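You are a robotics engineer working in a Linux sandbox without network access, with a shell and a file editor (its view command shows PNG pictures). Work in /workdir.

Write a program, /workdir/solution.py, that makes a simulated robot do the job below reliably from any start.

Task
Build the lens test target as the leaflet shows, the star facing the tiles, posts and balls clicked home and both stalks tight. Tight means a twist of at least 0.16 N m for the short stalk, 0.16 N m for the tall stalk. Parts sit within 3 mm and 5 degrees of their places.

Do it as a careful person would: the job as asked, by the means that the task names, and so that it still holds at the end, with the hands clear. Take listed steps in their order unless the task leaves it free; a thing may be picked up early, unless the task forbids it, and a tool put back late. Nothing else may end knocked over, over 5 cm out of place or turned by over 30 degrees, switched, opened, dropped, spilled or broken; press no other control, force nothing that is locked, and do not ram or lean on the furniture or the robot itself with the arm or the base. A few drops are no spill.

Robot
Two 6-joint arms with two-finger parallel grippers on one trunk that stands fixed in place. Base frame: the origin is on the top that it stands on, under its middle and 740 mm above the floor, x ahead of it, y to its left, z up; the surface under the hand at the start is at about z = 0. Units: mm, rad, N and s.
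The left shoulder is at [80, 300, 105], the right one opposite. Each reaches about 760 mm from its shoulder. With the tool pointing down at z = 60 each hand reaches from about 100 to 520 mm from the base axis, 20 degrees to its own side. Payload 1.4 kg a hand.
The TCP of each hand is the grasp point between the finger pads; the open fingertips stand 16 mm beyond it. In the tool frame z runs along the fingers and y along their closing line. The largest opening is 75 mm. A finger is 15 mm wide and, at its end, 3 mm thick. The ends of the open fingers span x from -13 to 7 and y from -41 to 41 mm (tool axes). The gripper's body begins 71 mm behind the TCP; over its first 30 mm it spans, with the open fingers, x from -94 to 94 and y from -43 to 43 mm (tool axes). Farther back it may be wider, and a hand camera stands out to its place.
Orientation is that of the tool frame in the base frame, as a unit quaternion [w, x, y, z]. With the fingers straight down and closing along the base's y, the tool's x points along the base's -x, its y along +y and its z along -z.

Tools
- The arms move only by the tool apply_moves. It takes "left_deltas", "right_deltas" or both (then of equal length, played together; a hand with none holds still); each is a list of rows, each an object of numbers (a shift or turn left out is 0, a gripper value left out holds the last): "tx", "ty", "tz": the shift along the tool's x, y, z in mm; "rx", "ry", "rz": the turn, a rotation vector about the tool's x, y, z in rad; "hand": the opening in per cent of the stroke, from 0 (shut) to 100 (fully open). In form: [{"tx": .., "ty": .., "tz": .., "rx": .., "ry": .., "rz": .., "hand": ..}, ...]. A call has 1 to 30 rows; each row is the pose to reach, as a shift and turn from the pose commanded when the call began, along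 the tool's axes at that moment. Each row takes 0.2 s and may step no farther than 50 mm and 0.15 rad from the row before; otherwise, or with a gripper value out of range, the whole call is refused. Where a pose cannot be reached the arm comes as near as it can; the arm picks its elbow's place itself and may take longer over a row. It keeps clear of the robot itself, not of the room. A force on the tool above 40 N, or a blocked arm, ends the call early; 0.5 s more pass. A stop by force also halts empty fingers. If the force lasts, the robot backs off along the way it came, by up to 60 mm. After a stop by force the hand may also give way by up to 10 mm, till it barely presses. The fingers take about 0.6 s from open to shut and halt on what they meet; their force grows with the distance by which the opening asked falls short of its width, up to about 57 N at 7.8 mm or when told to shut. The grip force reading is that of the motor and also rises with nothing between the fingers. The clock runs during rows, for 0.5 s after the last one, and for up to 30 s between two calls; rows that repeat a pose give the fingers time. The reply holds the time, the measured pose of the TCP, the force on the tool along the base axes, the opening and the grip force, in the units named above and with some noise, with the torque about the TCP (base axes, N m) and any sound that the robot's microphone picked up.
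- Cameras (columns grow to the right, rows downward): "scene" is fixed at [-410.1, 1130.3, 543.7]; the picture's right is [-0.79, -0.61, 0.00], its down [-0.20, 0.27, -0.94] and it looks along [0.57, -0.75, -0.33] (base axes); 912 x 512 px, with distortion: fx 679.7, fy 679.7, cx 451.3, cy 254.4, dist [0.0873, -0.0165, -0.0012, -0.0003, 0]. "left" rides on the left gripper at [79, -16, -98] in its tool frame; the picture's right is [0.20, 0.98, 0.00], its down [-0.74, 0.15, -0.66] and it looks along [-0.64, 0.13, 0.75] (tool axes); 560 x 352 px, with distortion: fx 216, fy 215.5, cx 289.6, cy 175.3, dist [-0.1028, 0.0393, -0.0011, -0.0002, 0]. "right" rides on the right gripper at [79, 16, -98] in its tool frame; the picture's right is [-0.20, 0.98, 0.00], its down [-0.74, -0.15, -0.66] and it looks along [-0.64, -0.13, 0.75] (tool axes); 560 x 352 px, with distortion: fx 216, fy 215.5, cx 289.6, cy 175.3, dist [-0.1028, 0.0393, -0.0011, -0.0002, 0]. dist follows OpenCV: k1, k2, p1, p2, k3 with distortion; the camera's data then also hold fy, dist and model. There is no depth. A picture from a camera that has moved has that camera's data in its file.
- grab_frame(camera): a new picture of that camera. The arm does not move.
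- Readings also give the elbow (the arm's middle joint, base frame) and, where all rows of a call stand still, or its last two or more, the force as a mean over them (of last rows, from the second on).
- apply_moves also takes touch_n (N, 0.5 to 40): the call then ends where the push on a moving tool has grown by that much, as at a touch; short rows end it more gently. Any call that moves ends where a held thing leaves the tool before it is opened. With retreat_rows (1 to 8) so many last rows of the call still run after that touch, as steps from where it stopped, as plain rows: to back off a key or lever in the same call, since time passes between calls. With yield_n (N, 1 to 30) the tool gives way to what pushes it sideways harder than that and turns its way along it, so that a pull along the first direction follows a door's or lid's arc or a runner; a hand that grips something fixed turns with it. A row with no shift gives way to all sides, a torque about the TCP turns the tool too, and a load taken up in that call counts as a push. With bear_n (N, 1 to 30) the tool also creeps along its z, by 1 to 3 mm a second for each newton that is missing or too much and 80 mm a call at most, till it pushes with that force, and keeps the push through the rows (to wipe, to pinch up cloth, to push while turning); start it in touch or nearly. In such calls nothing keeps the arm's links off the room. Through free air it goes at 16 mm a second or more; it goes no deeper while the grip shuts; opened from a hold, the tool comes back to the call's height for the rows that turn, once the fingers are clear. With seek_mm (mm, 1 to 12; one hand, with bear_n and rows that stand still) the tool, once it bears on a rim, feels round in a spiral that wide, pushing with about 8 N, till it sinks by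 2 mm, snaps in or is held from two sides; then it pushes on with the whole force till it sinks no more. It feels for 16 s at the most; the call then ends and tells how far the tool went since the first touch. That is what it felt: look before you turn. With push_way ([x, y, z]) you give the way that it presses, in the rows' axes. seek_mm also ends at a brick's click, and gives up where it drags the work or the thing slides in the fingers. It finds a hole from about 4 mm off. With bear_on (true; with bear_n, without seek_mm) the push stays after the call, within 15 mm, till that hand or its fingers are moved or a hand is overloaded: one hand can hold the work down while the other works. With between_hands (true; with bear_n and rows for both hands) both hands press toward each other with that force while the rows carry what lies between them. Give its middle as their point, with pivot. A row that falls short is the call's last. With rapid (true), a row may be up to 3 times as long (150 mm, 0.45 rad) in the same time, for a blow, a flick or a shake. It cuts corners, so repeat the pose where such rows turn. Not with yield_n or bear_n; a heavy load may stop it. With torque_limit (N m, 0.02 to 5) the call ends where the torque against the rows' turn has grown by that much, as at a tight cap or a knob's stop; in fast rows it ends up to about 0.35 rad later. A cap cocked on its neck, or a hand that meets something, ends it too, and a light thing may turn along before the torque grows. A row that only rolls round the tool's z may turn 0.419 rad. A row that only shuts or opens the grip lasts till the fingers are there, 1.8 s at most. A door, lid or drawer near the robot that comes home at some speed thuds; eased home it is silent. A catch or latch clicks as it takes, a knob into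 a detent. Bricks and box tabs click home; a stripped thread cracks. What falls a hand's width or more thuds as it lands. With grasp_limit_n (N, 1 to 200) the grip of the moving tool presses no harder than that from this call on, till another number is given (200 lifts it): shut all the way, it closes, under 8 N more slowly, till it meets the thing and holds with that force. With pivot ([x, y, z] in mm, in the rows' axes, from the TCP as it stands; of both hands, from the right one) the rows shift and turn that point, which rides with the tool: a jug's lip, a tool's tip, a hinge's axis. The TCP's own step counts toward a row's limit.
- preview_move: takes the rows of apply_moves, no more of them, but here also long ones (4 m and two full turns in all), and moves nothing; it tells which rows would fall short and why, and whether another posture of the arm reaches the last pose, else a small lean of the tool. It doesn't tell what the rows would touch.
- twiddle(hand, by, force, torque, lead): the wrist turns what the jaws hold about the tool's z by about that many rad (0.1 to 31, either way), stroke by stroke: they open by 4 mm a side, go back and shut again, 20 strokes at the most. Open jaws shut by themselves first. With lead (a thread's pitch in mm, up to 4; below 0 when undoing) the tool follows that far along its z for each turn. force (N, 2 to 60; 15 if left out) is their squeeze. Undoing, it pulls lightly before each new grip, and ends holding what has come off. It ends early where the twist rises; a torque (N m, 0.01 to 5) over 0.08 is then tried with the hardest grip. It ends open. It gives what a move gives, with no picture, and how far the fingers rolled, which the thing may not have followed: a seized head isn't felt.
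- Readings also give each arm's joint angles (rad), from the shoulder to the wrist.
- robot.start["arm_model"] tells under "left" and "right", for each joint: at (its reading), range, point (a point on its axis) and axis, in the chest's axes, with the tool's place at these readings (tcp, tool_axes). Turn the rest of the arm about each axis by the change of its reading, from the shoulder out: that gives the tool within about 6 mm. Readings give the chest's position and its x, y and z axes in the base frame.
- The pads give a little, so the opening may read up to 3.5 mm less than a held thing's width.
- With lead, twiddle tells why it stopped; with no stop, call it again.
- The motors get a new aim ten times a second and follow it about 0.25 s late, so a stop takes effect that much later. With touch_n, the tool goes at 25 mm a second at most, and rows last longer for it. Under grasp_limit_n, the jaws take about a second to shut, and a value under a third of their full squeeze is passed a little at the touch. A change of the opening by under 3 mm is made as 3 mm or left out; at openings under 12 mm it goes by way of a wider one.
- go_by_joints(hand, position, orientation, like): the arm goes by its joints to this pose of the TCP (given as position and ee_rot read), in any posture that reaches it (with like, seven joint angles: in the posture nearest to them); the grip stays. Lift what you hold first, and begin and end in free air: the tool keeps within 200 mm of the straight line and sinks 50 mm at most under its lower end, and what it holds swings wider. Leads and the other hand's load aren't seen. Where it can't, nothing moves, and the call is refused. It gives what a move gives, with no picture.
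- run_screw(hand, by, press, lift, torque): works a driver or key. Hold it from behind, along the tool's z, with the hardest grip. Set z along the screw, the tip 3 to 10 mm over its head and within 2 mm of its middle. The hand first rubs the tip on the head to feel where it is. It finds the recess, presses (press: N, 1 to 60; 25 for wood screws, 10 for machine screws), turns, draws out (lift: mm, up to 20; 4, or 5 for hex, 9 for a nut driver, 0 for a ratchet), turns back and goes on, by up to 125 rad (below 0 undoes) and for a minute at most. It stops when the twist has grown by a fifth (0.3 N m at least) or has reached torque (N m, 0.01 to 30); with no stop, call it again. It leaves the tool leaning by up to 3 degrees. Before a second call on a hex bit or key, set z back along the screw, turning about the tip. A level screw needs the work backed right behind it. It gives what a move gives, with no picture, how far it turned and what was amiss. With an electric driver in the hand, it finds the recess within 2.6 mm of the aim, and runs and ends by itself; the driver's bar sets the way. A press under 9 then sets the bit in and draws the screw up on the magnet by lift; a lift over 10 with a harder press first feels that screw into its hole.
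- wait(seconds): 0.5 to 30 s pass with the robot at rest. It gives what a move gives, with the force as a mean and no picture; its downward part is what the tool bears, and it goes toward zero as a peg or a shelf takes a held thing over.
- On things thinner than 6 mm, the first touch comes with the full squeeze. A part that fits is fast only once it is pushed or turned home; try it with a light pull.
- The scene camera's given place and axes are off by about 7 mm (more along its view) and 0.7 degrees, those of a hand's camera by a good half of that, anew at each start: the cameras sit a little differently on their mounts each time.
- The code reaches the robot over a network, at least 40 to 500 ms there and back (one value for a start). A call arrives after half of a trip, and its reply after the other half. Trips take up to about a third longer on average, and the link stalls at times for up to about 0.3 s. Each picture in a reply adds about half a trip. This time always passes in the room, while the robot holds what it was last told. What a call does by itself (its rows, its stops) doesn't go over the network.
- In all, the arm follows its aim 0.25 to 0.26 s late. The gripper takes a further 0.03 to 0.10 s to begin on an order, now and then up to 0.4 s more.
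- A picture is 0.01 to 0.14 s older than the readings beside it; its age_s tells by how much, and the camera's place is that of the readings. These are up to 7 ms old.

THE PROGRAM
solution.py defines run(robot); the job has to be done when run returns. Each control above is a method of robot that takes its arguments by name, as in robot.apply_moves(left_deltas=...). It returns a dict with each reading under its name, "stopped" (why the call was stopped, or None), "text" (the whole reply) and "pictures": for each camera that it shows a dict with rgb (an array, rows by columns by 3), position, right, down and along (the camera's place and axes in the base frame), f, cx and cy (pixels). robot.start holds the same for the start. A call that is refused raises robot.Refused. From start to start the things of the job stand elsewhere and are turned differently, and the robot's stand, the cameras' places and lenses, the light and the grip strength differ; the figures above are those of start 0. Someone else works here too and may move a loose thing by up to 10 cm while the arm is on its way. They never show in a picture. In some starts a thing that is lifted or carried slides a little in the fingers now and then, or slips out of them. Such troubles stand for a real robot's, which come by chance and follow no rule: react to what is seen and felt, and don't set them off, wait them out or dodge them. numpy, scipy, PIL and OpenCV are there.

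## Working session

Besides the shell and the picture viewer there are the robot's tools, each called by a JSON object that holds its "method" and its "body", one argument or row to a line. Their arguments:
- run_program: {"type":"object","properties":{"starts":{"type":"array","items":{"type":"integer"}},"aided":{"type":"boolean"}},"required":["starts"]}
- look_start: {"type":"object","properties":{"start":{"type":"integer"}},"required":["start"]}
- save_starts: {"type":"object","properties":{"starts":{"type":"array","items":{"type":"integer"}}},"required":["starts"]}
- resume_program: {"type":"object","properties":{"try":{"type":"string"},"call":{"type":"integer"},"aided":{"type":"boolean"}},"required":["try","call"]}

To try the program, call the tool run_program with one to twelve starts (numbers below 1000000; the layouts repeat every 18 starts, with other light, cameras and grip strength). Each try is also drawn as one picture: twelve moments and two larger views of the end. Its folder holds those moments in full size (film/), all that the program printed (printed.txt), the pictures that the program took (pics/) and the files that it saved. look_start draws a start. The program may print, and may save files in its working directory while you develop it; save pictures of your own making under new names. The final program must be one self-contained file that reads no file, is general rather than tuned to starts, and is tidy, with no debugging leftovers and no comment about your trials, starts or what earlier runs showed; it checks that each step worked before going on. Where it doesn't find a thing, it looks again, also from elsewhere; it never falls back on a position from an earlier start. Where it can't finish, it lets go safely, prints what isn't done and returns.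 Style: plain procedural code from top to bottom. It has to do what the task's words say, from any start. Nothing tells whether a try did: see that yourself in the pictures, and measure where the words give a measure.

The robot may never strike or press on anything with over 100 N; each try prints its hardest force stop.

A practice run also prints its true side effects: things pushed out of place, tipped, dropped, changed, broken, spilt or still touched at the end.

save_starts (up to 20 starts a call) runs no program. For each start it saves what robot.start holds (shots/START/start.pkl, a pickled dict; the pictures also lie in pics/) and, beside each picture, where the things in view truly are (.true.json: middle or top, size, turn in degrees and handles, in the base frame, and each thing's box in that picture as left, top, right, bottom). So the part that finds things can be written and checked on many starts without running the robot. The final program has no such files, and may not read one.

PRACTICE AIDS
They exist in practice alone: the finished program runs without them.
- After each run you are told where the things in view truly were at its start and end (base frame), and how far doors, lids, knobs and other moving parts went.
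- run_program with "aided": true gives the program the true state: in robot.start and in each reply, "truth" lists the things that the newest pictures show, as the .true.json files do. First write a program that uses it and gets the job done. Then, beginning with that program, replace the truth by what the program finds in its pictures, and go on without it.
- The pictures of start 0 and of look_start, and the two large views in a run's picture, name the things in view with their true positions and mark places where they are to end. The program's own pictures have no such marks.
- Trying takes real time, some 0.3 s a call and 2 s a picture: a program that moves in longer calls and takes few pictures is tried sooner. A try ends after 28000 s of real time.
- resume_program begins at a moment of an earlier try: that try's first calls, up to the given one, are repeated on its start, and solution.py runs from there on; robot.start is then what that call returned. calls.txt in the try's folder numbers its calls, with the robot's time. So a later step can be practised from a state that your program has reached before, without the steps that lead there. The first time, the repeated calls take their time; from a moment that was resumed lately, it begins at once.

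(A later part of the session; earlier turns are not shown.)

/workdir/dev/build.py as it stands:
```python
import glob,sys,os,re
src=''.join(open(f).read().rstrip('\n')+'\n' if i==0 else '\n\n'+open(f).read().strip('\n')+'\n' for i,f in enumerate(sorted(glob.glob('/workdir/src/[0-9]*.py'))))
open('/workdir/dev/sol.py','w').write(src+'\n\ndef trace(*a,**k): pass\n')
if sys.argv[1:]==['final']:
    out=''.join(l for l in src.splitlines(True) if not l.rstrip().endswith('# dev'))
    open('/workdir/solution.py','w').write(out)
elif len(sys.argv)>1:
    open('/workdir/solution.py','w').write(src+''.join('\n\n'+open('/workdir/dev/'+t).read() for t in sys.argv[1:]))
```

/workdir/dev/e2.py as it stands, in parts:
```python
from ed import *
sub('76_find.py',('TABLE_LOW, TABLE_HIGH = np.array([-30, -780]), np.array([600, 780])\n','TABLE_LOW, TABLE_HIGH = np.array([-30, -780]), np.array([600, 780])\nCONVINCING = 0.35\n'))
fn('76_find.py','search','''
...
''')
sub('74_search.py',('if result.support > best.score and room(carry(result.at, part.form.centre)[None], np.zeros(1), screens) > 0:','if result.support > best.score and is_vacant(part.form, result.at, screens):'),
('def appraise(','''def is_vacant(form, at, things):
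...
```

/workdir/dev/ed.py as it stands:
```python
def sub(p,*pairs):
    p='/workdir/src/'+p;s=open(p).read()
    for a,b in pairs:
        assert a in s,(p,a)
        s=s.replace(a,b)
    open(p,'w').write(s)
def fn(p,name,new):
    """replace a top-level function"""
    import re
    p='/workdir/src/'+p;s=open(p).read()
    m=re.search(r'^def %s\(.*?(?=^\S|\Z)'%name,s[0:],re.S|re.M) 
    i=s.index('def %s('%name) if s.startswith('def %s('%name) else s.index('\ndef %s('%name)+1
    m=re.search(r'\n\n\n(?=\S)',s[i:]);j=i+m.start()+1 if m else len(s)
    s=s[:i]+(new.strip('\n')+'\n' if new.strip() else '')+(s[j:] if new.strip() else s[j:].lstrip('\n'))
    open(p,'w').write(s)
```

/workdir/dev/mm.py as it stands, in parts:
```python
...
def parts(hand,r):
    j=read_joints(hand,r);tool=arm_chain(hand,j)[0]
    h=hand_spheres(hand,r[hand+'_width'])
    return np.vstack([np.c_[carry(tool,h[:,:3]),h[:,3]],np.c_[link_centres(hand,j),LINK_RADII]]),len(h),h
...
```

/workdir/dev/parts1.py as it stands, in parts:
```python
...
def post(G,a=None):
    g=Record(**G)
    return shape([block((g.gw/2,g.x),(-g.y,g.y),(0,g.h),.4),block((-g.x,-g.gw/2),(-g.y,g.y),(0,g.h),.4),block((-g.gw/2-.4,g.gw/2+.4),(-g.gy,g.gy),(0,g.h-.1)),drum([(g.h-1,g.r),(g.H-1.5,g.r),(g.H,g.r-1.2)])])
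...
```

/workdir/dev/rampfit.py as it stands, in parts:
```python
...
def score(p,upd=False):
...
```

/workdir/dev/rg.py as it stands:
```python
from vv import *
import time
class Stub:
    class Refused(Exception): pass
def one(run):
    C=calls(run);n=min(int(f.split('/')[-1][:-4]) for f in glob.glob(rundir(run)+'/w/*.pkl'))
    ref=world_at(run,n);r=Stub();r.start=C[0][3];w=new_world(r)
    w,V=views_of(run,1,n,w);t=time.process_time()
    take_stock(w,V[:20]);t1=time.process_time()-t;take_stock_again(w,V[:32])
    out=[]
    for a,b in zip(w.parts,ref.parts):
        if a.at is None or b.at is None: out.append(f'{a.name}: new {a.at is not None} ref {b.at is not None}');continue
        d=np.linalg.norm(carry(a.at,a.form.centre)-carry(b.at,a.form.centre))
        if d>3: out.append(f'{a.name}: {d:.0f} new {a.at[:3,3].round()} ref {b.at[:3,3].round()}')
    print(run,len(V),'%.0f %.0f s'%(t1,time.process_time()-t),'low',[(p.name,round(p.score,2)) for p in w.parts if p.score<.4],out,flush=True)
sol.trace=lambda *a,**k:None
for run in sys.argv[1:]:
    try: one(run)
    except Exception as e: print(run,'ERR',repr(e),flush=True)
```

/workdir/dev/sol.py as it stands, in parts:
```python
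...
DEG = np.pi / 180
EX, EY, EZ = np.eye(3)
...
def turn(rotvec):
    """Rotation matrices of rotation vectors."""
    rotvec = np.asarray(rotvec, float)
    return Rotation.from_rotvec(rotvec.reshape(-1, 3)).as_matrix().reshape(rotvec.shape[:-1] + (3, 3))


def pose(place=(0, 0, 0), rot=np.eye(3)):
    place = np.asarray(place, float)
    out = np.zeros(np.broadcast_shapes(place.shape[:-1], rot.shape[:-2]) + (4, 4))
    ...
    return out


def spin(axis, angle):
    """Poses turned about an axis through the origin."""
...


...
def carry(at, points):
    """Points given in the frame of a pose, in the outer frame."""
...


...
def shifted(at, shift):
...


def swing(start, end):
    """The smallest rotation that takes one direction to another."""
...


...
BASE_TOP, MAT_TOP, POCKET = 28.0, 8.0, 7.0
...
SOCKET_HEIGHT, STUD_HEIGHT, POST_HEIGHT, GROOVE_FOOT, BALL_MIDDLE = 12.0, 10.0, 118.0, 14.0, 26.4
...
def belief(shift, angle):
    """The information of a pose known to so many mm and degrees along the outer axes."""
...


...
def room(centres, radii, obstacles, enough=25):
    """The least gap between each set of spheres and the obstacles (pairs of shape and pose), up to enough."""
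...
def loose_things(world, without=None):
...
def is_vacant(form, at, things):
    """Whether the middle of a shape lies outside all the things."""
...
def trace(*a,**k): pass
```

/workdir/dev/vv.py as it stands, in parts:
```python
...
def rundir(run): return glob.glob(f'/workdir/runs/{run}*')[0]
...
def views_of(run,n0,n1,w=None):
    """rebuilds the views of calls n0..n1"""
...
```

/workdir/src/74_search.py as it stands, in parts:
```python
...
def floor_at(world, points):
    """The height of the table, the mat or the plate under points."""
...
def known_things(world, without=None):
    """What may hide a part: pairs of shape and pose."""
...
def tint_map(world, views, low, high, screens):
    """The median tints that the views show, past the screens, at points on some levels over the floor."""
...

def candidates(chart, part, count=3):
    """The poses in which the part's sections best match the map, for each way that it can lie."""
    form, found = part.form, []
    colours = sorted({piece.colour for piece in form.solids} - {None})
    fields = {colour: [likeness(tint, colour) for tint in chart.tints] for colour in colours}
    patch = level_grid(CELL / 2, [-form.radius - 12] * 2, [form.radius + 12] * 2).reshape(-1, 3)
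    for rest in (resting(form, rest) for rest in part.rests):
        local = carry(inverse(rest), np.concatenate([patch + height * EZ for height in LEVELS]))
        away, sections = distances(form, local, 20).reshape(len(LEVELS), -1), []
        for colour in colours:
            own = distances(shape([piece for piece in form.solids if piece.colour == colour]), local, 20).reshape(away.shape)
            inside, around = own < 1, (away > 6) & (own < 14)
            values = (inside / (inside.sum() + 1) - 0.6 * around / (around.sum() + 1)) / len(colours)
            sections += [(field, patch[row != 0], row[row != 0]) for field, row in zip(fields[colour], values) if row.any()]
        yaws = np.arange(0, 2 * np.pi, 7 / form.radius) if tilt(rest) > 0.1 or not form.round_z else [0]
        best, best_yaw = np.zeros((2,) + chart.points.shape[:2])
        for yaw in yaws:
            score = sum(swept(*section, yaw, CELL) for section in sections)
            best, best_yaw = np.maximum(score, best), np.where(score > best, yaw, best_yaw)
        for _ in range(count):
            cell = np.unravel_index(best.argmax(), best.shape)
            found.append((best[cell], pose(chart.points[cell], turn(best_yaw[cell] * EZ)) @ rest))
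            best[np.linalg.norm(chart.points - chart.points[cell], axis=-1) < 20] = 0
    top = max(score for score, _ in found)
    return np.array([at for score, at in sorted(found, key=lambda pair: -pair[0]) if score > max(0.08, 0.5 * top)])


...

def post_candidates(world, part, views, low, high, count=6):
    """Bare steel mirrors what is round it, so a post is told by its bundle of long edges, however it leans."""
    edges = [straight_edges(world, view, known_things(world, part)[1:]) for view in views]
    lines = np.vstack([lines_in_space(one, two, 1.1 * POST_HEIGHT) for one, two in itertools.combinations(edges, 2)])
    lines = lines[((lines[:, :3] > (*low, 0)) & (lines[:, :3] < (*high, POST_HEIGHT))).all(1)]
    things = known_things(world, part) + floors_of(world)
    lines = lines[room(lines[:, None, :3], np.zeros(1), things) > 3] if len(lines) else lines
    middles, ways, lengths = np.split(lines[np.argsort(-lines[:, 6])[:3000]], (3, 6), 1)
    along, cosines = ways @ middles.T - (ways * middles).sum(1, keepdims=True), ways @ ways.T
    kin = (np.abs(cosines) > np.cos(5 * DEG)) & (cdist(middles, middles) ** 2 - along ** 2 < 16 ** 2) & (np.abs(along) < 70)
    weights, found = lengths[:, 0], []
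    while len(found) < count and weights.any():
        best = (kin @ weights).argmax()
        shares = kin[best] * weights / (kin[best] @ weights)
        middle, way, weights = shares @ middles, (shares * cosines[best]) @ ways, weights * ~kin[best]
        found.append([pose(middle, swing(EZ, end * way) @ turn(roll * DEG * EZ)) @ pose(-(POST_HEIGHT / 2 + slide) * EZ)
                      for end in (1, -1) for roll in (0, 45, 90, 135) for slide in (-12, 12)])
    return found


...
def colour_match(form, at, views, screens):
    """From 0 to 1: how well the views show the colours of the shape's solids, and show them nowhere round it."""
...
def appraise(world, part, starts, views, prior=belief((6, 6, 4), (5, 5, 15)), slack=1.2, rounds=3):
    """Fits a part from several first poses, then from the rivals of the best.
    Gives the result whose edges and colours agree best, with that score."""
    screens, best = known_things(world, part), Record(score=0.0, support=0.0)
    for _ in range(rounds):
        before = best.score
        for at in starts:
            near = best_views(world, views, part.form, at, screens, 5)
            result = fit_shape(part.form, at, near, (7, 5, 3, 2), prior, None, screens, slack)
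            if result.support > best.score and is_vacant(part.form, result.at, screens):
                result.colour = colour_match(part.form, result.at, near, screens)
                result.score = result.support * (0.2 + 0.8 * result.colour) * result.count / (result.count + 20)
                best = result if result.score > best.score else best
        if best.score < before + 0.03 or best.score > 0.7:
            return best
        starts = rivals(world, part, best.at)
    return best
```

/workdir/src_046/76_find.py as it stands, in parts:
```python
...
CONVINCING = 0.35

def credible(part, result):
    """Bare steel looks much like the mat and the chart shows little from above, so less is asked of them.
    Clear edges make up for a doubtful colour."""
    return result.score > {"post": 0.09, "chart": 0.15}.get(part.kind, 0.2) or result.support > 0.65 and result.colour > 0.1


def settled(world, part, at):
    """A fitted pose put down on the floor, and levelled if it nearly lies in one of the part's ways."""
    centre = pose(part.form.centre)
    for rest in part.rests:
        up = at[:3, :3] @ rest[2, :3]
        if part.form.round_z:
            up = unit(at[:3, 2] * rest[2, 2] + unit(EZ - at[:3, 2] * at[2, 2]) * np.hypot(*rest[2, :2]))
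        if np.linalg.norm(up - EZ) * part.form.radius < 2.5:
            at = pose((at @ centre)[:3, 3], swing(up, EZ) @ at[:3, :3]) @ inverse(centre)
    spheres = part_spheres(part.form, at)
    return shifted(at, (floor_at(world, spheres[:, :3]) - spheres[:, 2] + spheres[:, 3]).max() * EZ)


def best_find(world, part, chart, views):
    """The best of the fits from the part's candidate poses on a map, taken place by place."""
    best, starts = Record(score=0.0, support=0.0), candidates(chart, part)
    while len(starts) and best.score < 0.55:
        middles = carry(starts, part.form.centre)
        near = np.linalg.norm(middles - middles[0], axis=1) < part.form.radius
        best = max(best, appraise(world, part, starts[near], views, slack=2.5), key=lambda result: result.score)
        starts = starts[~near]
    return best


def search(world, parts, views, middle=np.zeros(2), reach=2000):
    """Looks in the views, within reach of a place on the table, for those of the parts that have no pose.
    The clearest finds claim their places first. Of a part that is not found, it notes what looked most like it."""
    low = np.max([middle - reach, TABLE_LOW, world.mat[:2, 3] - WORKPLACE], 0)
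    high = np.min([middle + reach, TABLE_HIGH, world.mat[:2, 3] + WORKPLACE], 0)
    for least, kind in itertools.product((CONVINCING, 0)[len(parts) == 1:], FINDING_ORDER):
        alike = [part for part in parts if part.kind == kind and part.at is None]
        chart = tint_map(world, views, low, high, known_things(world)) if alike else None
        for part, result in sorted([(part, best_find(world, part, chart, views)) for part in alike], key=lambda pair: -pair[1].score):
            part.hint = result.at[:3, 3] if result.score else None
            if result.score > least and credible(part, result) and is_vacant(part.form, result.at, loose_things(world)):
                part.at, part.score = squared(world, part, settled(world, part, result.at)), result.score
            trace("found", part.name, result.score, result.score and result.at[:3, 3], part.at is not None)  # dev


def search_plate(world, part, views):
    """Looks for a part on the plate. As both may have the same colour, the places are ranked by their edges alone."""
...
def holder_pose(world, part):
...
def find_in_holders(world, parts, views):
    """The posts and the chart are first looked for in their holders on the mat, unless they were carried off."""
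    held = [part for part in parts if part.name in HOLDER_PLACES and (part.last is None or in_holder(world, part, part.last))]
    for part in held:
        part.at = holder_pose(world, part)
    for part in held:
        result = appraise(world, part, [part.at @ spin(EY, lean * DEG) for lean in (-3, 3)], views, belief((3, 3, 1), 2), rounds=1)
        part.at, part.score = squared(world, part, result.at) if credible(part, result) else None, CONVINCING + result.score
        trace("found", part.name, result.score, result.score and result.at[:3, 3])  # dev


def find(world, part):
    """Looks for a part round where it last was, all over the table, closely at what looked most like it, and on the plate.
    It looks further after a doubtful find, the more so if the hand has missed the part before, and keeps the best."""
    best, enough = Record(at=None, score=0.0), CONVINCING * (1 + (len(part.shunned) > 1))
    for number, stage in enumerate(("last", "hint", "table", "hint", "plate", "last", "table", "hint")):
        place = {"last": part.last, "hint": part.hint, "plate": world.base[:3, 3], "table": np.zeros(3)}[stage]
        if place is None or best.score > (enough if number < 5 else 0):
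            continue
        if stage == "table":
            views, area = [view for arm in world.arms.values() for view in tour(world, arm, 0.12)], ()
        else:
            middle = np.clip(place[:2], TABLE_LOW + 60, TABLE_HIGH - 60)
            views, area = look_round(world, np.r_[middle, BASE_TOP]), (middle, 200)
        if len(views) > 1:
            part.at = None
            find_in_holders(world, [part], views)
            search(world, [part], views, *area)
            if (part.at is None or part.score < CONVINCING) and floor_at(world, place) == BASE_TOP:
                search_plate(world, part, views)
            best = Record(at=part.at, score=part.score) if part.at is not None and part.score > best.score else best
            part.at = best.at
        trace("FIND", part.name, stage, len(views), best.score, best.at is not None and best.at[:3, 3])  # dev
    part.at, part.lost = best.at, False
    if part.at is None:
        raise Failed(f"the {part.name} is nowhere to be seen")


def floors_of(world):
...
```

```bash
cd /workdir/dev; python3 - <<'E'
from ed import *
sub('74_search.py',('''                result.colour = colour_match(part.form, result.at, near, screens)
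''','''                match = colour_match(part.form, result.at, near, screens)
                result.colour = min(1, 0.4 + 3 * match) * result.support if part.kind == "post" else match
'''),
('''    Gives the result whose edges and colours agree best, with that score."""''','''    Gives the result whose edges and colours agree best, with that score. On bare steel, the edges count for more."""'''),
('''def candidates(chart, part, count=3):
    """The poses in which the part's sections best match the map, for each way that it can lie."""''','''def candidates(chart, part, count=3):
    """The poses in which the part's sections best match the map, for each way that it can lie. They are grouped by their places."""'''),
('''    top = max(score for score, _ in found)
    return np.array([at for score, at in sorted(found, key=lambda pair: -pair[0]) if score > max(0.08, 0.5 * top)])
''','''    found.sort(key=lambda pair: -pair[0])
    starts = np.array([at for score, at in found if score > max(0.08, 0.5 * found[0][0])])
    while len(starts):
        near = np.linalg.norm(carry(starts, form.centre) - carry(starts[0], form.centre), axis=1) < form.radius
        yield starts[near]
        starts = starts[~near]
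'''),
('''    weights, found = lengths[:, 0], []
    while len(found) < count and weights.any():
''','''    weights = lengths[:, 0]
    for _ in range(count):
        if not weights.any():
            return
'''),
('''        found.append([pose(middle, swing(EZ, end * way) @ turn(roll * DEG * EZ)) @ pose(-(POST_HEIGHT / 2 + slide) * EZ)
                      for end in (1, -1) for roll in (0, 45, 90, 135) for slide in (-12, 12)])
    return found
''','''        yield [pose(middle, swing(EZ, end * way) @ turn(roll * DEG * EZ)) @ pose(-(POST_HEIGHT / 2 + slide) * EZ)
               for end in (1, -1) for roll in (0, 45, 90, 135) for slide in (-12, 12)]
'''),
('''    """Bare steel mirrors what is round it, so a post is told by its bundle of long edges, however it leans."""''',
'''    """Groups of poses for a post. Bare steel mirrors what is round it, so it is told by its bundle of long edges, however it leans."""'''))
fn('76_find.py','best_find','''def best_find(world, part, groups, views):
    """The best of the fits from groups of candidate poses."""
    best = Record(score=0.0, support=0.0)
    for starts in groups:
        best = max(best, appraise(world, part, starts, views, slack=2.5, rounds=4), key=lambda result: result.score)
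        if best.score > 0.55:
            break
    return best
''')
fn('76_find.py','credible','''def credible(part, result):
    """The chart shows little from above, so less is asked of it. Clear edges make up for a doubtful colour."""
    if part.kind == "post":
        return result.support > 0.45
    return result.score > (0.15 if part.kind == "chart" else 0.2) or result.support > 0.65 and result.colour > 0.1
''')
sub('76_find.py',('''        chart = tint_map(world, views, low, high, known_things(world)) if alike else None
        for part, result in sorted([(part, best_find(world, part, chart, views)) for part in alike], key=lambda pair: -pair[1].score):
''','''        chart = tint_map(world, views, low, high, known_things(world)) if alike and kind != "post" else None
        finds = [(part, best_find(world, part, candidates(chart, part) if chart else post_candidates(world, views, low, high), views))
                 for part in alike]
        for part, result in sorted(finds, key=lambda pair: -pair[1].score):
'''),
('''    """A fitted pose put down on the floor, and levelled if it nearly lies in one of the part's ways."""''',
'''    """A fitted pose, levelled if it nearly lies in one of the part's ways, and put on the floor unless it lies on something else."""'''),
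('''    return shifted(at, (floor_at(world, spheres[:, :3]) - spheres[:, 2] + spheres[:, 3]).max() * EZ)
''','''    rise = (floor_at(world, spheres[:, :3]) - spheres[:, 2] + spheres[:, 3]).max()
    propped = rise < -5 and room(spheres[None, :, :3], spheres[:, 3], known_things(world, part)[1:])[0] < 3
    return at if propped else shifted(at, rise * EZ)
'''),
('''trace("found", part.name, result.score, result.score and result.at[:3, 3])  # dev''','''trace("found", part.name, result.score, result.support, result.score and result.at[:3, 3])  # dev'''))
sub('74_search.py',('def post_candidates(world, part, views, low, high, count=6):','def post_candidates(world, views, low, high, count=6):'),
('known_things(world, part)[1:]) for view in views]','known_things(world)[1:]) for view in views]'),('things = known_things(world, part) + floors_of(world)','things = known_things(world) + floors_of(world)'))
E
python3 build.py; cat > p4.py <<'E'
from vv import *
sol.trace=lambda *a,**k:None
for run in sys.argv[1:]:
    n=min(int(f.split('/')[-1][:-4]) for f in glob.glob(rundir(run)+'/w/*.pkl'));w,V=views_of(run,1,n);out=[]
    for part in w.parts[9:11]:
        for VV in (V[:20],V):
            r=appraise(w, part, [holder_pose(w,part) @ spin(EY, lean * DEG) for lean in (-3, 3)], VV, belief((3, 3, 1), 2), rounds=1);out.append('%.2f/%.2f'%(r.support,r.score))
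    print(run,out,flush=True)
E
export OMP_NUM_THREADS=1; R=$(ls ../runs | grep -E '^(043|040|038)'); python3 p4.py $(echo "$R" | awk 'NR%2==0') > /tmp/a.txt 2>&1 & python3 p4.py $(echo "$R" | awk 'NR%2==1'); wait; cat /tmp/a.txt; grep -h "spot .* post" ../runs/04[03]*/trace.txt | awk '{print $6}' | sort -n | head -8 | tr '\n' ' '
```

```text
038_start60 ['0.47/0.25', '0.40/0.20', '0.46/0.24', '0.38/0.19']
038_start62 ['0.53/0.30', '0.53/0.30', '0.49/0.26', '0.45/0.24']
038_start64 ['0.55/0.33', '0.45/0.22', '0.62/0.36', '0.46/0.24']
038_start66 ['0.53/0.32', '0.62/0.40', '0.52/0.31', '0.51/0.31']
038_start68 ['0.50/0.29', '0.48/0.27', '0.48/0.27', '0.47/0.26']
038_start70 ['0.51/0.30', '0.42/0.22', '0.49/0.28', '0.45/0.24']
040_start72 ['0.47/0.22', '0.59/0.37', '0.52/0.28', '0.47/0.25']
040_start74 ['0.38/0.17', '0.40/0.20', '0.38/0.19', '0.35/0.16']
040_start76 ['0.46/0.26', '0.46/0.25', '0.52/0.28', '0.47/0.25']
040_start78 ['0.46/0.24', '0.47/0.26', '0.50/0.26', '0.47/0.26']
040_start80 ['0.43/0.22', '0.45/0.24', '0.44/0.23', '0.41/0.20']
040_start82 ['0.42/0.21', '0.42/0.22', '0.41/0.21', '0.38/0.19']
043_start84 ['0.56/0.36', '0.49/0.28', '0.60/0.39', '0.49/0.28']
043_start86 ['0.52/0.31', '0.49/0.28', '0.59/0.36', '0.50/0.28']
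043_start88 ['0.45/0.24', '0.47/0.25', '0.52/0.30', '0.45/0.24']
043_start90 ['0.51/0.28', '0.52/0.31', '0.59/0.34', '0.46/0.25']
043_start92 ['0.47/0.26', '0.46/0.26', '0.45/0.25', '0.43/0.21']
043_start94 ['0.47/0.27', '0.48/0.27', '0.59/0.38', '0.51/0.29']
038_start61 ['0.58/0.34', '0.49/0.28', '0.54/0.31', '0.53/0.32']
038_start63 ['0.54/0.32', '0.64/0.44', '0.54/0.31', '0.53/0.32']
038_start65 ['0.47/0.25', '0.49/0.28', '0.60/0.32', '0.55/0.34']
038_start67 ['0.48/0.27', '0.56/0.35', '0.51/0.27', '0.45/0.24']
038_start69 ['0.58/0.36', '0.65/0.45', '0.50/0.28', '0.39/0.19']
038_start71 ['0.60/0.40', '0.61/0.41', '0.48/0.27', '0.54/0.33']
040_start73 ['0.47/0.27', '0.60/0.38', '0.56/0.31', '0.50/0.29']
040_start75 ['0.58/0.34', '0.55/0.31', '0.63/0.35', '0.54/0.32']
040_start77 ['0.49/0.27', '0.55/0.33', '0.46/0.23', '0.51/0.30']
040_start79 ['0.51/0.27', '0.44/0.24', '0.45/0.24', '0.41/0.21']
040_start81 ['0.48/0.27', '0.56/0.35', '0.41/0.20', '0.46/0.25']
040_start83 ['0.47/0.23', '0.41/0.21', '0.56/0.31', '0.53/0.26']
043_start85 ['0.41/0.21', '0.38/0.19', '0.44/0.24', '0.44/0.24']
043_start87 ['0.53/0.32', '0.48/0.26', '0.53/0.31', '0.44/0.22']
043_start89 ['0.50/0.29', '0.57/0.36', '0.48/0.26', '0.50/0.29']
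043_start91 ['0.46/0.22', '0.49/0.28', '0.50/0.25', '0.42/0.20']
043_start93 ['0.51/0.27', '0.60/0.35', '0.60/0.33', '0.54/0.32']
043_start95 ['0.43/0.22', '0.51/0.30', '0.46/0.25', '0.48/0.27']
0.37 0.42 0.50 0.50 0.53 0.54 0.54 0.56 
```

```bash
cd /workdir/dev; python3 - <<'E'
from ed import *
fn('76_find.py','credible','''def credible(part, result):
    """Bare steel looks much like the mat and the chart shows little from above, so less is asked of them.
    Clear edges make up for a doubtful colour."""
    return result.score > {"post": 0.12, "chart": 0.15}.get(part.kind, 0.2) or result.support > 0.65 and result.colour > 0.1
''')
sub('76_find.py',('''            if result.score > least and credible(part, result) and is_vacant(part.form, result.at, loose_things(world)):
''','''            good = result.score > max(least, 0.25 * (kind == "post")) and credible(part, result)
            if good and is_vacant(part.form, result.at, loose_things(world)):
'''),
('else None, CONVINCING + result.score','else None, result.score'),
('''        if len(views) > 1:
            part.at = None
            find_in_holders(world, [part], views)
            search(world, [part], views, *area)
            if (part.at is None or part.score < CONVINCING) and floor_at(world, place) == BASE_TOP:
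                search_plate(world, part, views)
            best = Record(at=part.at, score=part.score) if part.at is not None and part.score > best.score else best
            part.at = best.at
''','''        if len(views) > 1:
            part.at = None
            find_in_holders(world, [part], views)
            best = better_find(best, part)
            if best.score < enough:
                search(world, [part], views, *area)
                best = better_find(best, part)
            if best.score < enough and floor_at(world, place) == BASE_TOP:
                search_plate(world, part, views)
                best = better_find(best, part)
            part.at = best.at
'''),
('''def find(world, part):''','''def better_find(best, part):
    """The better of an earlier find and the part's present pose, which is cleared for the next search."""
    found, part.at = Record(at=part.at, score=part.score), None
    return found if found.at is not None and found.score > best.score else best


def find(world, part):'''))
E
echo '{"drop":[[9],[10]],"parts":[9,10],"upto":10}' > cfg.json; python3 build.py t_common.py t_full.py; python3 build.py; python3 build.py t_common.py t_full.py; export OMP_NUM_THREADS=1; python3 rg.py 043_start90 > /tmp/a.txt & python3 rg.py 040_start74; wait; cat /tmp/a.txt
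```

```text
040_start74 32 37 60 s low [('right post', np.float64(0.19)), ('left post', np.float64(0.16)), ('short stalk', np.float64(0.4)), ('tall stalk', np.float64(0.39)), ('mirror ball', np.float64(0.2))] ['mirror ball: new True ref False']
043_start90 32 36 48 s low [('right post', np.float64(0.32)), ('left post', np.float64(0.25))] []
```

{"method": "run_program", "body": {
  "starts": [85,87,90,91,92,93]
}}

```text
start 85: the program ran to its end; ended at 695 s after 251 calls; force stops 0; side effects: tgt post0 is still touched; picture: runs/047_start85/film.png
truly, at the start (base frame, mm): target base middle [373.0, 16.0, 24.0], turned -90.0 degrees; white tile middle [460.0, 386.0, 17.0], turned 23.0 degrees; grey tile middle [224.0, 314.0, 17.0], turned 49.0 degrees; black tile middle [357.0, 403.0, 17.0], turned -135.0 degrees; teal tile middle [235.0, 225.0, 17.0], turned -58.0 degrees; purple tile middle [388.0, 215.0, 17.0], turned 171.0 degrees; yellow tile middle [245.0, 403.0, 17.0], turned -62.0 degrees; red tile middle [438.0, 447.0, 13.0], turned 0.0 degrees; green tile middle [472.0, 282.0, 17.0], turned 20.0 degrees; blue tile middle [493.0, 328.0, 17.0], turned 6.0 degrees; star chart middle [476.0, -254.0, 59.0], turned -90.0 degrees; orange rail middle [187.0, -23.0, 14.0], turned -72.0 degrees; focus ramp middle [343.0, -345.0, 42.0], turned 32.0 degrees; grooved post middle [413.0, -184.0, 74.0], turned -90.0 degrees; grooved post middle [414.0, -249.0, 74.0], turned -90.0 degrees; short stalk middle [314.0, -193.0, 18.0], turned -57.0 degrees
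truly, at the end (base frame, mm): target base middle [373.0, 16.0, 24.0], turned -90.0 degrees; white tile middle [460.0, 386.0, 17.0], turned 23.0 degrees; grey tile middle [224.0, 314.0, 17.0], turned 49.0 degrees; black tile middle [357.0, 403.0, 17.0], turned -135.0 degrees; teal tile middle [235.0, 225.0, 17.0], turned -58.0 degrees; purple tile middle [388.0, 215.0, 17.0], turned 171.0 degrees; yellow tile middle [245.0, 403.0, 17.0], turned -62.0 degrees; red tile middle [438.0, 447.0, 13.0], turned 0.0 degrees; green tile middle [472.0, 282.0, 17.0], turned 20.0 degrees; blue tile middle [493.0, 328.0, 17.0], turned 6.0 degrees; star chart middle [475.0, -254.0, 59.0], turned -90.0 degrees; orange rail middle [186.0, -23.0, 14.0], turned -73.0 degrees; focus ramp middle [343.0, -345.0, 42.0], turned 32.0 degrees; grooved post middle [129.0, -458.0, 180.0], turned -163.0 degrees; grooved post middle [453.0, -69.0, 94.0], turned 91.0 degrees; short stalk middle [314.0, -193.0, 18.0], turned -57.0 degrees
DROP right post
While working on the right post: the right post slipped out of the fingers.
DROP left post
While working on the left post: the left post slipped out of the fingers.
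While working on the left post: there is no place to put the left post down.
While working on the left post: there is no place to put the left post down.
While working on the left post: there is no place to put the left post down.
While working on the left post: there is no place to put the left post down.
While working on the left post: there is no place to put the left post down.
While working on the left post: there is no place to put the left post down.
While working on the left post: there is no place to put the left post down.
While working on the left post: there is no place to put the left post down.
While working on the left post: there is no place to put the left post down.
While working on the left post: there is no place to put the left post down.
While working on the left post: there is no place to put the left post down.
While working on the left post: there is no place to put the left post down.
While working on the left post: there is no place to put the left post down.
Stopped: the left post could not be put in.
Not done: black tile, grey tile, white tile, yellow tile, purple tile, teal tile, blue tile, green tile, red tile, left post, star chart, rail, ramp, short stalk, tall stalk, mirror ball, grey ball.

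start 87: the program ran to its end; ended at 1316 s after 511 calls; force stops 0; side effects: none; picture: runs/047_start87/film.png
truly, at the start (base frame, mm): target base middle [380.0, 80.0, 24.0], turned -90.0 degrees; white tile middle [461.0, 505.0, 15.0], turned -39.0 degrees; grey tile middle [241.0, 461.0, 17.0], turned 171.0 degrees; black tile middle [374.0, 265.0, 17.0], turned 31.0 degrees; teal tile middle [410.0, 343.0, 17.0], turned 53.0 degrees; purple tile middle [445.0, 268.0, 17.0], turned -112.0 degrees; red tile middle [282.0, 266.0, 17.0], turned 145.0 degrees; green tile middle [512.0, 330.0, 17.0], turned -49.0 degrees; blue tile middle [481.0, 428.0, 17.0], turned 118.0 degrees; star chart middle [482.0, -190.0, 59.0], turned -90.0 degrees; orange rail middle [162.0, 57.0, 6.0], turned 83.0 degrees; focus ramp middle [314.0, -349.0, 42.0], turned -20.0 degrees; grooved post middle [420.0, -120.0, 74.0], turned -90.0 degrees; grooved post middle [420.0, -185.0, 74.0], turned -90.0 degrees; short stalk middle [345.0, -120.0, 35.0], turned -90.0 degrees; mirror ball middle [85.0, -77.0, 17.0], turned -115.0 degrees
truly, at the end (base frame, mm): target base middle [380.0, 80.0, 24.0], turned -90.0 degrees; white tile middle [461.0, 506.0, 15.0], turned -39.0 degrees; grey tile middle [241.0, 461.0, 17.0], turned 171.0 degrees; black tile middle [374.0, 265.0, 17.0], turned 31.0 degrees; teal tile middle [410.0, 343.0, 17.0], turned 53.0 degrees; purple tile middle [445.0, 268.0, 17.0], turned -112.0 degrees; yellow tile middle [190.0, 339.0, 16.0], turned -34.0 degrees; red tile middle [282.0, 266.0, 17.0], turned 145.0 degrees; green tile middle [512.0, 330.0, 17.0], turned -49.0 degrees; blue tile middle [481.0, 428.0, 17.0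], turned 118.0 degrees; star chart middle [480.0, -190.0, 59.0], turned -90.0 degrees; orange rail middle [162.0, 57.0, 6.0], turned 83.0 degrees; focus ramp middle [314.0, -349.0, 42.0], turned -20.0 degrees; grooved post middle [460.0, 165.0, 94.0], turned 90.0 degrees; grooved post middle [460.0, -5.0, 94.0], turned 90.0 degrees; short stalk middle [345.0, -120.0, 35.0], turned -90.0 degrees
DROP right post
While working on the right post: the right post slipped out of the fingers.
DROP left post
While working on the left post: the left post slipped out of the fingers.
While working on the left post: the left post lies a little aside.
While working on the left post: the left post lies a little aside.
While working on the left post: the fingers did not get the left post.
While working on the left post: the left post does not sit in its place.
While working on the left post: the left post lies a little aside.
While working on the left post: the left post is not where it was.
Stopped: enough.
Not done: black tile, grey tile, white tile, yellow tile, purple tile, teal tile, blue tile, green tile, red tile, star chart, rail, ramp, short stalk, tall stalk, mirror ball, grey ball.

start 90: the program ran to its end; ended at 4015 s after 1199 calls; force stops 0; side effects: none; picture: runs/047_start90/film.png
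truly, at the start (base frame, mm): target base middle [380.0, 130.0, 24.0], turned -90.0 degrees; white tile middle [458.0, 528.0, 17.0], turned 34.0 degrees; grey tile middle [237.0, 502.0, 17.0], turned 172.0 degrees; black tile middle [396.0, 419.0, 17.0], turned 46.0 degrees; teal tile middle [342.0, 393.0, 17.0], turned -1.0 degrees; purple tile middle [479.0, 346.0, 17.0], turned 67.0 degrees; yellow tile middle [182.0, 414.0, 13.0], turned 172.0 degrees; red tile middle [507.0, 429.0, 17.0], turned -47.0 degrees; green tile middle [395.0, 366.0, 17.0], turned 35.0 degrees; blue tile middle [240.0, 277.0, 17.0], turned -86.0 degrees; star chart middle [482.0, -140.0, 59.0], turned -90.0 degrees; orange rail middle [209.0, 82.0, 14.0], turned 92.0 degrees; focus ramp middle [387.0, -313.0, 40.0], turned -5.0 degrees; grooved post middle [420.0, -70.0, 74.0], turned -90.0 degrees; grooved post middle [420.0, -135.0, 74.0], turned -90.0 degrees; short stalk middle [344.0, -96.0, 18.0], turned -26.0 degrees
truly, at the end (base frame, mm): target base middle [380.0, 130.0, 24.0], turned -90.0 degrees; white tile middle [458.0, 528.0, 17.0], turned 34.0 degrees; grey tile middle [237.0, 502.0, 17.0], turned 172.0 degrees; black tile middle [396.0, 419.0, 17.0], turned 46.0 degrees; teal tile middle [342.0, 393.0, 17.0], turned -1.0 degrees; purple tile middle [479.0, 346.0, 17.0], turned 67.0 degrees; yellow tile middle [181.0, 414.0, 13.0], turned 172.0 degrees; red tile middle [507.0, 429.0, 17.0], turned -47.0 degrees; green tile middle [395.0, 366.0, 17.0], turned 35.0 degrees; blue tile middle [240.0, 277.0, 17.0], turned -86.0 degrees; star chart middle [480.0, -141.0, 59.0], turned -90.0 degrees; orange rail middle [209.0, 82.0, 14.0], turned 92.0 degrees;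 focus ramp middle [388.0, -313.0, 40.0], turned -5.0 degrees; grooved post middle [465.0, -161.0, 16.0], turned -180.0 degrees; grooved post middle [460.0, 45.0, 94.0], turned -91.0 degrees; short stalk middle [344.0, -96.0, 18.0], turned -17.0 degrees
DROP right post
While working on the right post: the right post slipped out of the fingers.
While working on the right post: the right post lies a little aside.
While working on the right post: the fingers did not get the right post.
While working on the right post: the right post is not where it was.
While working on the right post: the right post is not where it was.
While working on the right post: no grip reaches the right post.
While working on the right post: no grip reaches the right post.
DROP left post
While working on the left post: the left post slipped out of the fingers.
While working on the left post: the fingers did not get the left post.
While working on the left post: the fingers did not get the left post.
While working on the left post: the left post lies a little aside.
While working on the left post: no grip reaches the left post.
While working on the left post: the fingers did not get the left post.
While working on the left post: the left post is not where it was.
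While working on the left post: the left post lies a little aside.
While working on the left post: no grip reaches the left post.
While working on the left post: the left post lies a little aside.
While working on the left post: the fingers did not get the left post.
While working on the left post: the left post lies a little aside.
While working on the left post: the left post lies a little aside.
While working on the left post: the left post is not where it was.
Stopped: the left post could not be put in.
Not done: black tile, grey tile, white tile, yellow tile, purple tile, teal tile, blue tile, green tile, red tile, left post, star chart, rail, ramp, short stalk, tall stalk, mirror ball, grey ball.

start 91: the program ran to its end; ended at 1419 s after 463 calls; force stops 0; side effects: none; picture: runs/047_start91/film.png
truly, at the start (base frame, mm): target base middle [380.0, -20.0, 24.0], turned -90.0 degrees; white tile middle [421.0, 333.0, 17.0], turned 170.0 degrees; grey tile middle [229.0, 356.0, 17.0], turned 113.0 degrees; black tile middle [525.0, 250.0, 14.0], turned 174.0 degrees; teal tile middle [261.0, 168.0, 17.0], turned -76.0 degrees; purple tile middle [486.0, 181.0, 17.0], turned 60.0 degrees; yellow tile middle [265.0, 224.0, 17.0], turned -94.0 degrees; red tile middle [354.0, 236.0, 17.0], turned -151.0 degrees; green tile middle [201.0, 152.0, 17.0], turned 133.0 degrees; blue tile middle [438.0, 406.0, 15.0], turned 47.0 degrees; star chart middle [482.0, -290.0, 59.0], turned -90.0 degrees; orange rail middle [219.0, -100.0, 14.0], turned -88.0 degrees; focus ramp middle [341.0, -393.0, 42.0], turned 104.0 degrees; grooved post middle [420.0, -220.0, 74.0], turned -90.0 degrees; grooved post middle [420.0, -287.0, 74.0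], turned -87.0 degrees; short stalk middle [345.0, -220.0, 35.0], turned -90.0 degrees
truly, at the end (base frame, mm): target base middle [380.0, -20.0, 24.0], turned -90.0 degrees; white tile middle [421.0, 333.0, 17.0], turned 170.0 degrees; grey tile middle [229.0, 356.0, 17.0], turned 113.0 degrees; black tile middle [525.0, 249.0, 14.0], turned 176.0 degrees; teal tile middle [261.0, 168.0, 17.0], turned -76.0 degrees; purple tile middle [486.0, 181.0, 17.0], turned 60.0 degrees; yellow tile middle [265.0, 224.0, 17.0], turned -94.0 degrees; red tile middle [354.0, 236.0, 17.0], turned -151.0 degrees; green tile middle [201.0, 152.0, 17.0], turned 133.0 degrees; blue tile middle [438.0, 407.0, 15.0], turned 48.0 degrees; star chart middle [481.0, -290.0, 59.0], turned -90.0 degrees; orange rail middle [217.0, -100.0, 14.0], turned -89.0 degrees; focus ramp middle [329.0, -394.0, 42.0], turned 109.0 degrees; grooved post middle [460.0, -105.0, 94.0], turned -89.0 degrees; grooved post middle [460.0, 65.0, 94.0], turned -90.0 degrees; short stalk middle [345.0, -220.0, 35.0], turned -90.0 degrees
DROP right post
While working on the right post: the right post slipped out of the fingers.
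While working on the right post: the fingers did not get the right post.
While working on the right post: the right arm does not reach there.
While working on the right post: no grip reaches the right post.
While working on the left post: the fingers did not get the left post.
DROP left post
While working on the left post: the left post slipped out of the fingers.
Stopped: enough.
Not done: black tile, grey tile, white tile, yellow tile, purple tile, teal tile, blue tile, green tile, red tile, star chart, rail, ramp, short stalk, tall stalk, mirror ball, grey ball.

start 92: the program ran to its end; ended at 1176 s after 433 calls; force stops 0; side effects: none; picture: runs/047_start92/film.png
truly, at the start (base frame, mm): target base middle [380.0, -270.0, 24.0], turned -90.0 degrees; white tile middle [331.0, -84.0, 17.0], turned -70.0 degrees; grey tile middle [225.0, 95.0, 17.0], turned -42.0 degrees; black tile middle [357.0, -12.0, 17.0], turned 107.0 degrees; teal tile middle [224.0, -78.0, 17.0], turned 163.0 degrees; purple tile middle [499.0, -56.0, 17.0], turned -105.0 degrees; yellow tile middle [243.0, 42.0, 17.0], turned 25.0 degrees; red tile middle [231.0, -133.0, 17.0], turned 154.0 degrees; green tile middle [443.0, 139.0, 17.0], turned -62.0 degrees; blue tile middle [407.0, 1.0, 17.0], turned 140.0 degrees; star chart middle [482.0, -540.0, 59.0], turned -90.0 degrees; orange rail middle [184.0, -280.0, 13.0], turned 115.0 degrees; focus ramp middle [339.0, -650.0, 42.0], turned -178.0 degrees; grooved post middle [420.0, -470.0, 74.0], turned -90.0 degrees; grooved post middle [420.0, -535.0, 74.0], turned -90.0 degrees; short stalk middle [345.0, -470.0, 35.0], turned -90.0 degrees
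truly, at the end (base frame, mm): target base middle [380.0, -270.0, 24.0], turned -90.0 degrees; white tile middle [336.0, -103.0, 17.0], turned -78.0 degrees; grey tile middle [293.0, 104.0, 17.0], turned -52.0 degrees; black tile middle [361.0, -7.0, 17.0], turned 109.0 degrees; teal tile middle [222.0, -87.0, 17.0], turned 157.0 degrees; purple tile middle [499.0, -56.0, 17.0], turned -105.0 degrees; yellow tile middle [247.0, 51.0, 17.0], turned 25.0 degrees; red tile middle [231.0, -133.0, 17.0], turned 154.0 degrees; green tile middle [443.0, 139.0, 17.0], turned -62.0 degrees; blue tile middle [407.0, 1.0, 17.0], turned 140.0 degrees; star chart middle [481.0, -540.0, 59.0], turned -90.0 degrees; orange rail middle [184.0, -280.0, 13.0], turned 115.0 degrees; focus ramp middle [339.0, -650.0, 42.0], turned -178.0 degrees; grooved post middle [228.0, -9.0, 16.0], turned -170.0 degrees; grooved post middle [460.0, -355.0, 94.0], turned -89.0 degrees; short stalk middle [345.0, -470.0, 35.0], turned -90.0 degrees
DROP right post
While working on the right post: the right post slipped out of the fingers.
DROP left post
While working on the left post: the left post slipped out of the fingers.
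While working on the left post: the left post lies a little aside.
While working on the left post: the left post is not where it was.
While working on the left post: the left post lies a little aside.
While working on the left post: the left post lies a little aside.
While working on the left post: the left post lies a little aside.
While working on the left post: the left post is not where it was.
While working on the left post: the left post lies a little aside.
While working on the left post: the fingers did not get the left post.
While working on the left post: the fingers did not get the left post.
Stopped: the left post could not be put in.
Not done: black tile, grey tile, white tile, yellow tile, purple tile, teal tile, blue tile, green tile, red tile, left post, star chart, rail, ramp, short stalk, tall stalk, mirror ball, grey ball.

start 93: the program ran to its end; ended at 5180 s after 1463 calls; force stops 0; side effects: none; picture: runs/047_start93/film.png
truly, at the start (base frame, mm): target base middle [380.0, 130.0, 24.0], turned -90.0 degrees; white tile middle [494.0, 440.0, 17.0], turned 69.0 degrees; grey tile middle [240.0, 445.0, 17.0], turned -98.0 degrees; black tile middle [403.0, 453.0, 17.0], turned 167.0 degrees; teal tile middle [481.0, 514.0, 17.0], turned -101.0 degrees; purple tile middle [378.0, 337.0, 17.0], turned 79.0 degrees; yellow tile middle [127.0, 403.0, 9.0], turned -90.0 degrees; red tile middle [329.0, 335.0, 17.0], turned 101.0 degrees; green tile middle [274.0, 337.0, 17.0], turned 164.0 degrees; blue tile middle [414.0, 514.0, 17.0], turned -116.0 degrees; star chart middle [482.0, -140.0, 59.0], turned -90.0 degrees; orange rail middle [179.0, 152.0, 12.0], turned -60.0 degrees; focus ramp middle [350.0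, -277.0, 42.0], turned 69.0 degrees; grooved post middle [420.0, -70.0, 74.0], turned -90.0 degrees; grooved post middle [420.0, -135.0, 74.0], turned -90.0 degrees; short stalk middle [345.0, -70.0, 35.0], turned -90.0 degrees
truly, at the end (base frame, mm): target base middle [380.0, 130.0, 24.0], turned -90.0 degrees; white tile middle [494.0, 440.0, 17.0], turned 69.0 degrees; grey tile middle [240.0, 445.0, 17.0], turned -98.0 degrees; black tile middle [403.0, 453.0, 17.0], turned 167.0 degrees; teal tile middle [481.0, 514.0, 17.0], turned -101.0 degrees; purple tile middle [378.0, 337.0, 17.0], turned 79.0 degrees; red tile middle [329.0, 335.0, 17.0], turned 101.0 degrees; green tile middle [274.0, 337.0, 17.0], turned 164.0 degrees; blue tile middle [414.0, 514.0, 17.0], turned -116.0 degrees; star chart middle [490.0, -140.0, 59.0], turned -90.0 degrees; orange rail middle [179.0, 152.0, 12.0], turned -60.0 degrees; focus ramp middle [350.0, -277.0, 42.0], turned 69.0 degrees; grooved post middle [420.0, -70.0, 74.0], turned -90.0 degrees; grooved post middle [472.0, -125.0, 72.0], turned -90.0 degrees; short stalk middle [345.0, -70.0, 35.0], turned -90.0 degrees; tall stalk middle [324.0, -179.0, 18.0], turned 72.0 degrees
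DROP right post
While working on the right post: the right post slipped out of the fingers.
While working on the right post: no grip reaches the right post.
While working on the right post: the right post is nowhere to be seen.
While working on the right post: the right post is not where it was.
While working on the right post: the right post is nowhere to be seen.
While working on the right post: the right post is nowhere to be seen.
While working on the right post: the right post is nowhere to be seen.
While working on the right post: the right post is not where it was.
While working on the right post: no grip reaches the right post.
While working on the right post: the right post is not where it was.
While working on the right post: no grip reaches the right post.
While working on the right post: no grip reaches the right post.
While working on the right post: the right post is nowhere to be seen.
While working on the right post: no grip reaches the right post.
Stopped: the right post could not be put in.
Not done: black tile, grey tile, white tile, yellow tile, purple tile, teal tile, blue tile, green tile, red tile, right post, left post, star chart, rail, ramp, short stalk, tall stalk, mirror ball, grey ball.
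```

```bash
cd /workdir/dev; f(){ grep "DROP\|FIND\|TROUBLE\|PLAN\|spot \|in hand\|SLID\|far " ../runs/047_start$1/trace.txt | awk "/DROP $2/{f=1} f" | cut -c1-150 | sed 's/left post//;s/right post//' | head -$3; echo; }; f 85 left 9; f 90 left 42; f 92 left 50; f 93 right 16
```

```text
153 DROP  [424.2 -168.2 167.3]
154 TROUBLE  the left post slipped out of the fingers
162 FIND  last 4 0.00 False
172 FIND  hint 4 0.33 [439.3 -189.8 132.9]
213 FIND  table 17 0.33 [439.3 -189.8 132.9]
229 FIND  hint 6 0.33 [439.3 -189.8 132.9]
240 FIND  plate 4 0.33 [439.3 -189.8 132.9]
240 PLAN  right 26.84 direct [-0.6 -0.1 50.7] [-1.0 0.1 0.2]
244 spot  0.40 0.71 [-0.4 2.0 -0.1 -0.1 0.0 -0.7] <v14>

558 DROP  [443.0 -71.4 215.1]
559 TROUBLE  the left post slipped out of the fingers
569 FIND  last 4 0.33 [455.4 -97.5 17.5]
580 FIND  hint 4 0.33 [455.4 -97.5 17.5]
621 FIND  table 18 0.33 [455.4 -97.5 17.5]
632 FIND  hint 4 0.33 [455.4 -97.5 17.5]
642 FIND  plate 4 0.33 [455.4 -97.5 17.5]
642 PLAN  right 16.02 spot [-23.1 3.9 100.9] [0.9 0.2 0.2]
646 spot  0.31 0.60 [-3.7 0.1 -1.3 0.4 -0.4 0.5] <v15>
651 TROUBLE  the fingers did not get the left post
660 FIND  last 4 0.44 [457.9 -209.5 16.5]
660 PLAN  left 17.41 spot [-21.5 8.8 102.9] [0.5 -0.8 -0.4]
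664 spot  0.47 0.71 [-1.5 0.5 -0.1 -0.1 0.3 -0.4] <v16>
675 TROUBLE  the fingers did not get the left post
687 FIND  last 4 0.40 [455.7 -94.5 18.1]
696 FIND  hint 4 0.40 [455.7 -94.5 18.1]
738 FIND  table 18 0.40 [455.7 -94.5 18.1]
747 FIND  hint 4 0.40 [455.7 -94.5 18.1]
758 FIND  plate 4 0.40 [455.7 -94.5 18.1]
758 PLAN  right 9.35 spot [8.2 -12.8 106.8] [-0.8 0.3 -0.6]
761 spot  0.24 0.62 [2.7 -1.0 0.0 -0.2 1.3 -0.3] <v17>
761 TROUBLE  the left post lies a little aside
761 TROUBLE  no grip reaches the left post
772 FIND  last 4 0.39 [461.0 -210.6 18.1]
782 FIND  hint 4 0.45 [486.7 -212.6 98.7]
824 FIND  table 18 0.45 [486.7 -212.6 98.7]
833 FIND  hint 4 0.45 [486.7 -212.6 98.7]
843 FIND  plate 4 0.45 [486.7 -212.6 98.7]
843 PLAN  left 9.20 spot [5.1 -8.1 91.4] [-0.6 0.1 -0.8]
846 spot  0.16 0.71 [5.4 1.3 1.0 -0.7 -0.0 1.7] <v18>
851 TROUBLE  the fingers did not get the left post
861 FIND  last 4 0.36 [456.1 -94.4 23.6]
869 FIND  hint 4 0.59 [266.8 -7.9 40.3]
909 FIND  table 17 0.59 [266.8 -7.9 40.3]
918 FIND  hint 4 0.59 [266.8 -7.9 40.3]
927 FIND  plate 4 0.59 [266.8 -7.9 40.3]
927 PLAN  right 11.40 spot [5.0 -3.8 89.2] [-0.9 0.4 -0.1]
930 spot  0.05 0.19 [0.9 -1.2 -0.2 0.1 -0.2 0.1] <v19>
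930 TROUBLE  the left post is not where it was
940 FIND  last 4 0.37 [450.8 -109.5 18.3]
949 FIND  hint 4 0.37 [450.8 -109.5 18.3]
991 FIND  table 18 0.37 [450.8 -109.5 18.3]

141 DROP  [442.9 -421.9 198.1]
142 TROUBLE  the left post slipped out of the fingers
150 FIND  last 4 0.41 [437.9 -331.1 37.9]
150 PLAN  right 7.76 spot [-6.5 12.4 106.4] [0.1 -1.0 -0.3]
152 spot  0.21 0.58 [0.1 0.3 -0.5 -0.0 0.0 -0.1] <v11>
152 TROUBLE  the left post lies a little aside
152 PLAN  right 8.87 spot [-2.3 13.9 106.4] [0.2 -0.9 -0.3]
154 spot  0.33 0.76 [-4.7 -1.8 -1.1 -0.2 -0.1 0.3] <v12>
160 far 0.57 [-2.6 7.0 1.1 4.6 0.8 2.4]
160 in hand 0.53 110 [-1.9 0.5 -0.3 0.0 0.4 1.3] free 0.84 [-5.5 -10.1 18.3 13.0 1.7 4.1] <v13>
160 SLID
163 far 0.80 [0.1 -2.3 -14.4 -0.8 0.1 1.1]
163 in hand 0.80 108 [0.2 -0.5 -0.1 -0.2 0.1 1.1] free 0.79 [0.1 -1.2 -1.1 0.1 0.1 1.2] <v14>
168 PLAN  right 0.26 direct [1.7 0.0 72.6] [-0.3 -0.0 -1.0]
170 spot  0.04 0.18 [0.4 -2.1 -0.2 -1.1 -0.6 -0.7] <v15>
170 TROUBLE  the left post is not where it was
180 FIND  last 4 0.45 [89.0 59.7 9.0]
180 PLAN  left 7.69 spot [-12.5 -4.8 105.8] [1.0 -0.0 -0.0]
183 spot  0.27 0.67 [1.3 -2.1 -1.1 -0.7 0.6 -0.5] <v16>
183 TROUBLE  the left post lies a little aside
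183 PLAN  left 7.00 spot [-10.3 1.3 109.6] [0.8 0.0 -0.6]
185 spot  0.26 0.50 [-0.3 0.3 -0.8 0.0 -1.8 -0.5] <v17>
185 TROUBLE  the left post lies a little aside
185 PLAN  left 9.54 spot [-9.4 2.6 88.0] [1.0 0.1 -0.0]
187 spot  0.16 0.42 [-0.8 1.2 -0.6 0.4 -1.2 0.3] <v18>
187 TROUBLE  the left post lies a little aside
187 PLAN  right 6.78 spot [-9.7 1.3 109.8] [0.8 -0.0 -0.6]
191 spot  0.51 0.79 [-0.6 -2.4 0.3 -0.0 0.4 -0.4] <v19>
198 far 0.54 [9.3 -11.1 -19.4 -4.7 -4.6 -1.9]
198 in hand 0.20 54 [-0.1 0.0 0.3 -0.1 -0.1 0.3] free 0.53 [2.2 -6.3 -9.2 -5.7 -2.5 0.5] <v20>
198 SLID
200 far 0.49 [-25.0 13.0 -28.8 6.7 13.3 0.0]
200 in hand 0.49 37 [-0.2 0.1 -0.1 -0.1 0.3 -0.1] free 0.48 [-0.8 -0.1 -1.3 -0.3 0.6 -0.1] <v21>
205 PLAN  right 0.26 direct [-1.7 0.0 72.6] [0.3 -0.0 -1.0]
209 spot  0.03 0.14 [1.9 5.3 -0.1 1.8 -1.3 2.0] <v22>
209 TROUBLE  the left post is not where it was
219 FIND  last 4 0.39 [318.8 -25.9 16.9]
228 FIND  hint 4 0.39 [318.8 -25.9 16.9]
275 FIND  table 20 0.39 [318.8 -25.9 16.9]
284 FIND  hint 4 0.39 [318.8 -25.9 16.9]
293 FIND  plate 4 0.39 [318.8 -25.9 16.9]
293 PLAN  right 9.93 spot [-13.7 2.3 86.7] [1.0 0.1 -0.1]
295 spot  0.21 0.52 [-0.5 -0.1 -1.0 -0.4 0.2 -0.4] <v23>
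295 TROUBLE  the left post lies a little aside
295 PLAN  right 7.58 spot [-8.0 -2.6 88.5] [1.0 -0.1 -0.1]
297 spot  0.16 0.41 [1.5 1.7 0.2 -2.5 1.8 0.3] <v24>
303 far 0.89 [-3.7 5.8 10.8 6.8 9.6 -1.3]
303 in hand 0.37 80 [-0.6 -0.6 -0.1 -0.0 0.2 1.2] free 0.89 [-3.7 5.8 10.8 6.8 9.6 -1.3] <v25>
303 SLID
305 far 0.76 [1.0 -2.7 -6.3 0.1 -1.7 0.4]

90 DROP  [445.3 -116.3 205.8]
91 TROUBLE  the right post slipped out of the fingers
99 FIND  last 4 0.28 [493.9 -253.4 16.0]
109 FIND  hint 4 0.28 [493.9 -253.4 16.0]
147 FIND  table 16 0.28 [493.9 -253.4 16.0]
156 FIND  hint 4 0.28 [493.9 -253.4 16.0]
166 FIND  plate 4 0.28 [493.9 -253.4 16.0]
166 TROUBLE  no grip reaches the right post
177 FIND  last 4 0.00 False
178 FIND  hint 0 0.00 False
219 FIND  table 18 0.00 False
229 FIND  hint 4 0.00 False
241 FIND  plate 4 0.00 False
251 FIND  last 4 0.00 False
288 FIND  table 16 0.00 False
297 FIND  hint 4 0.00 False
```

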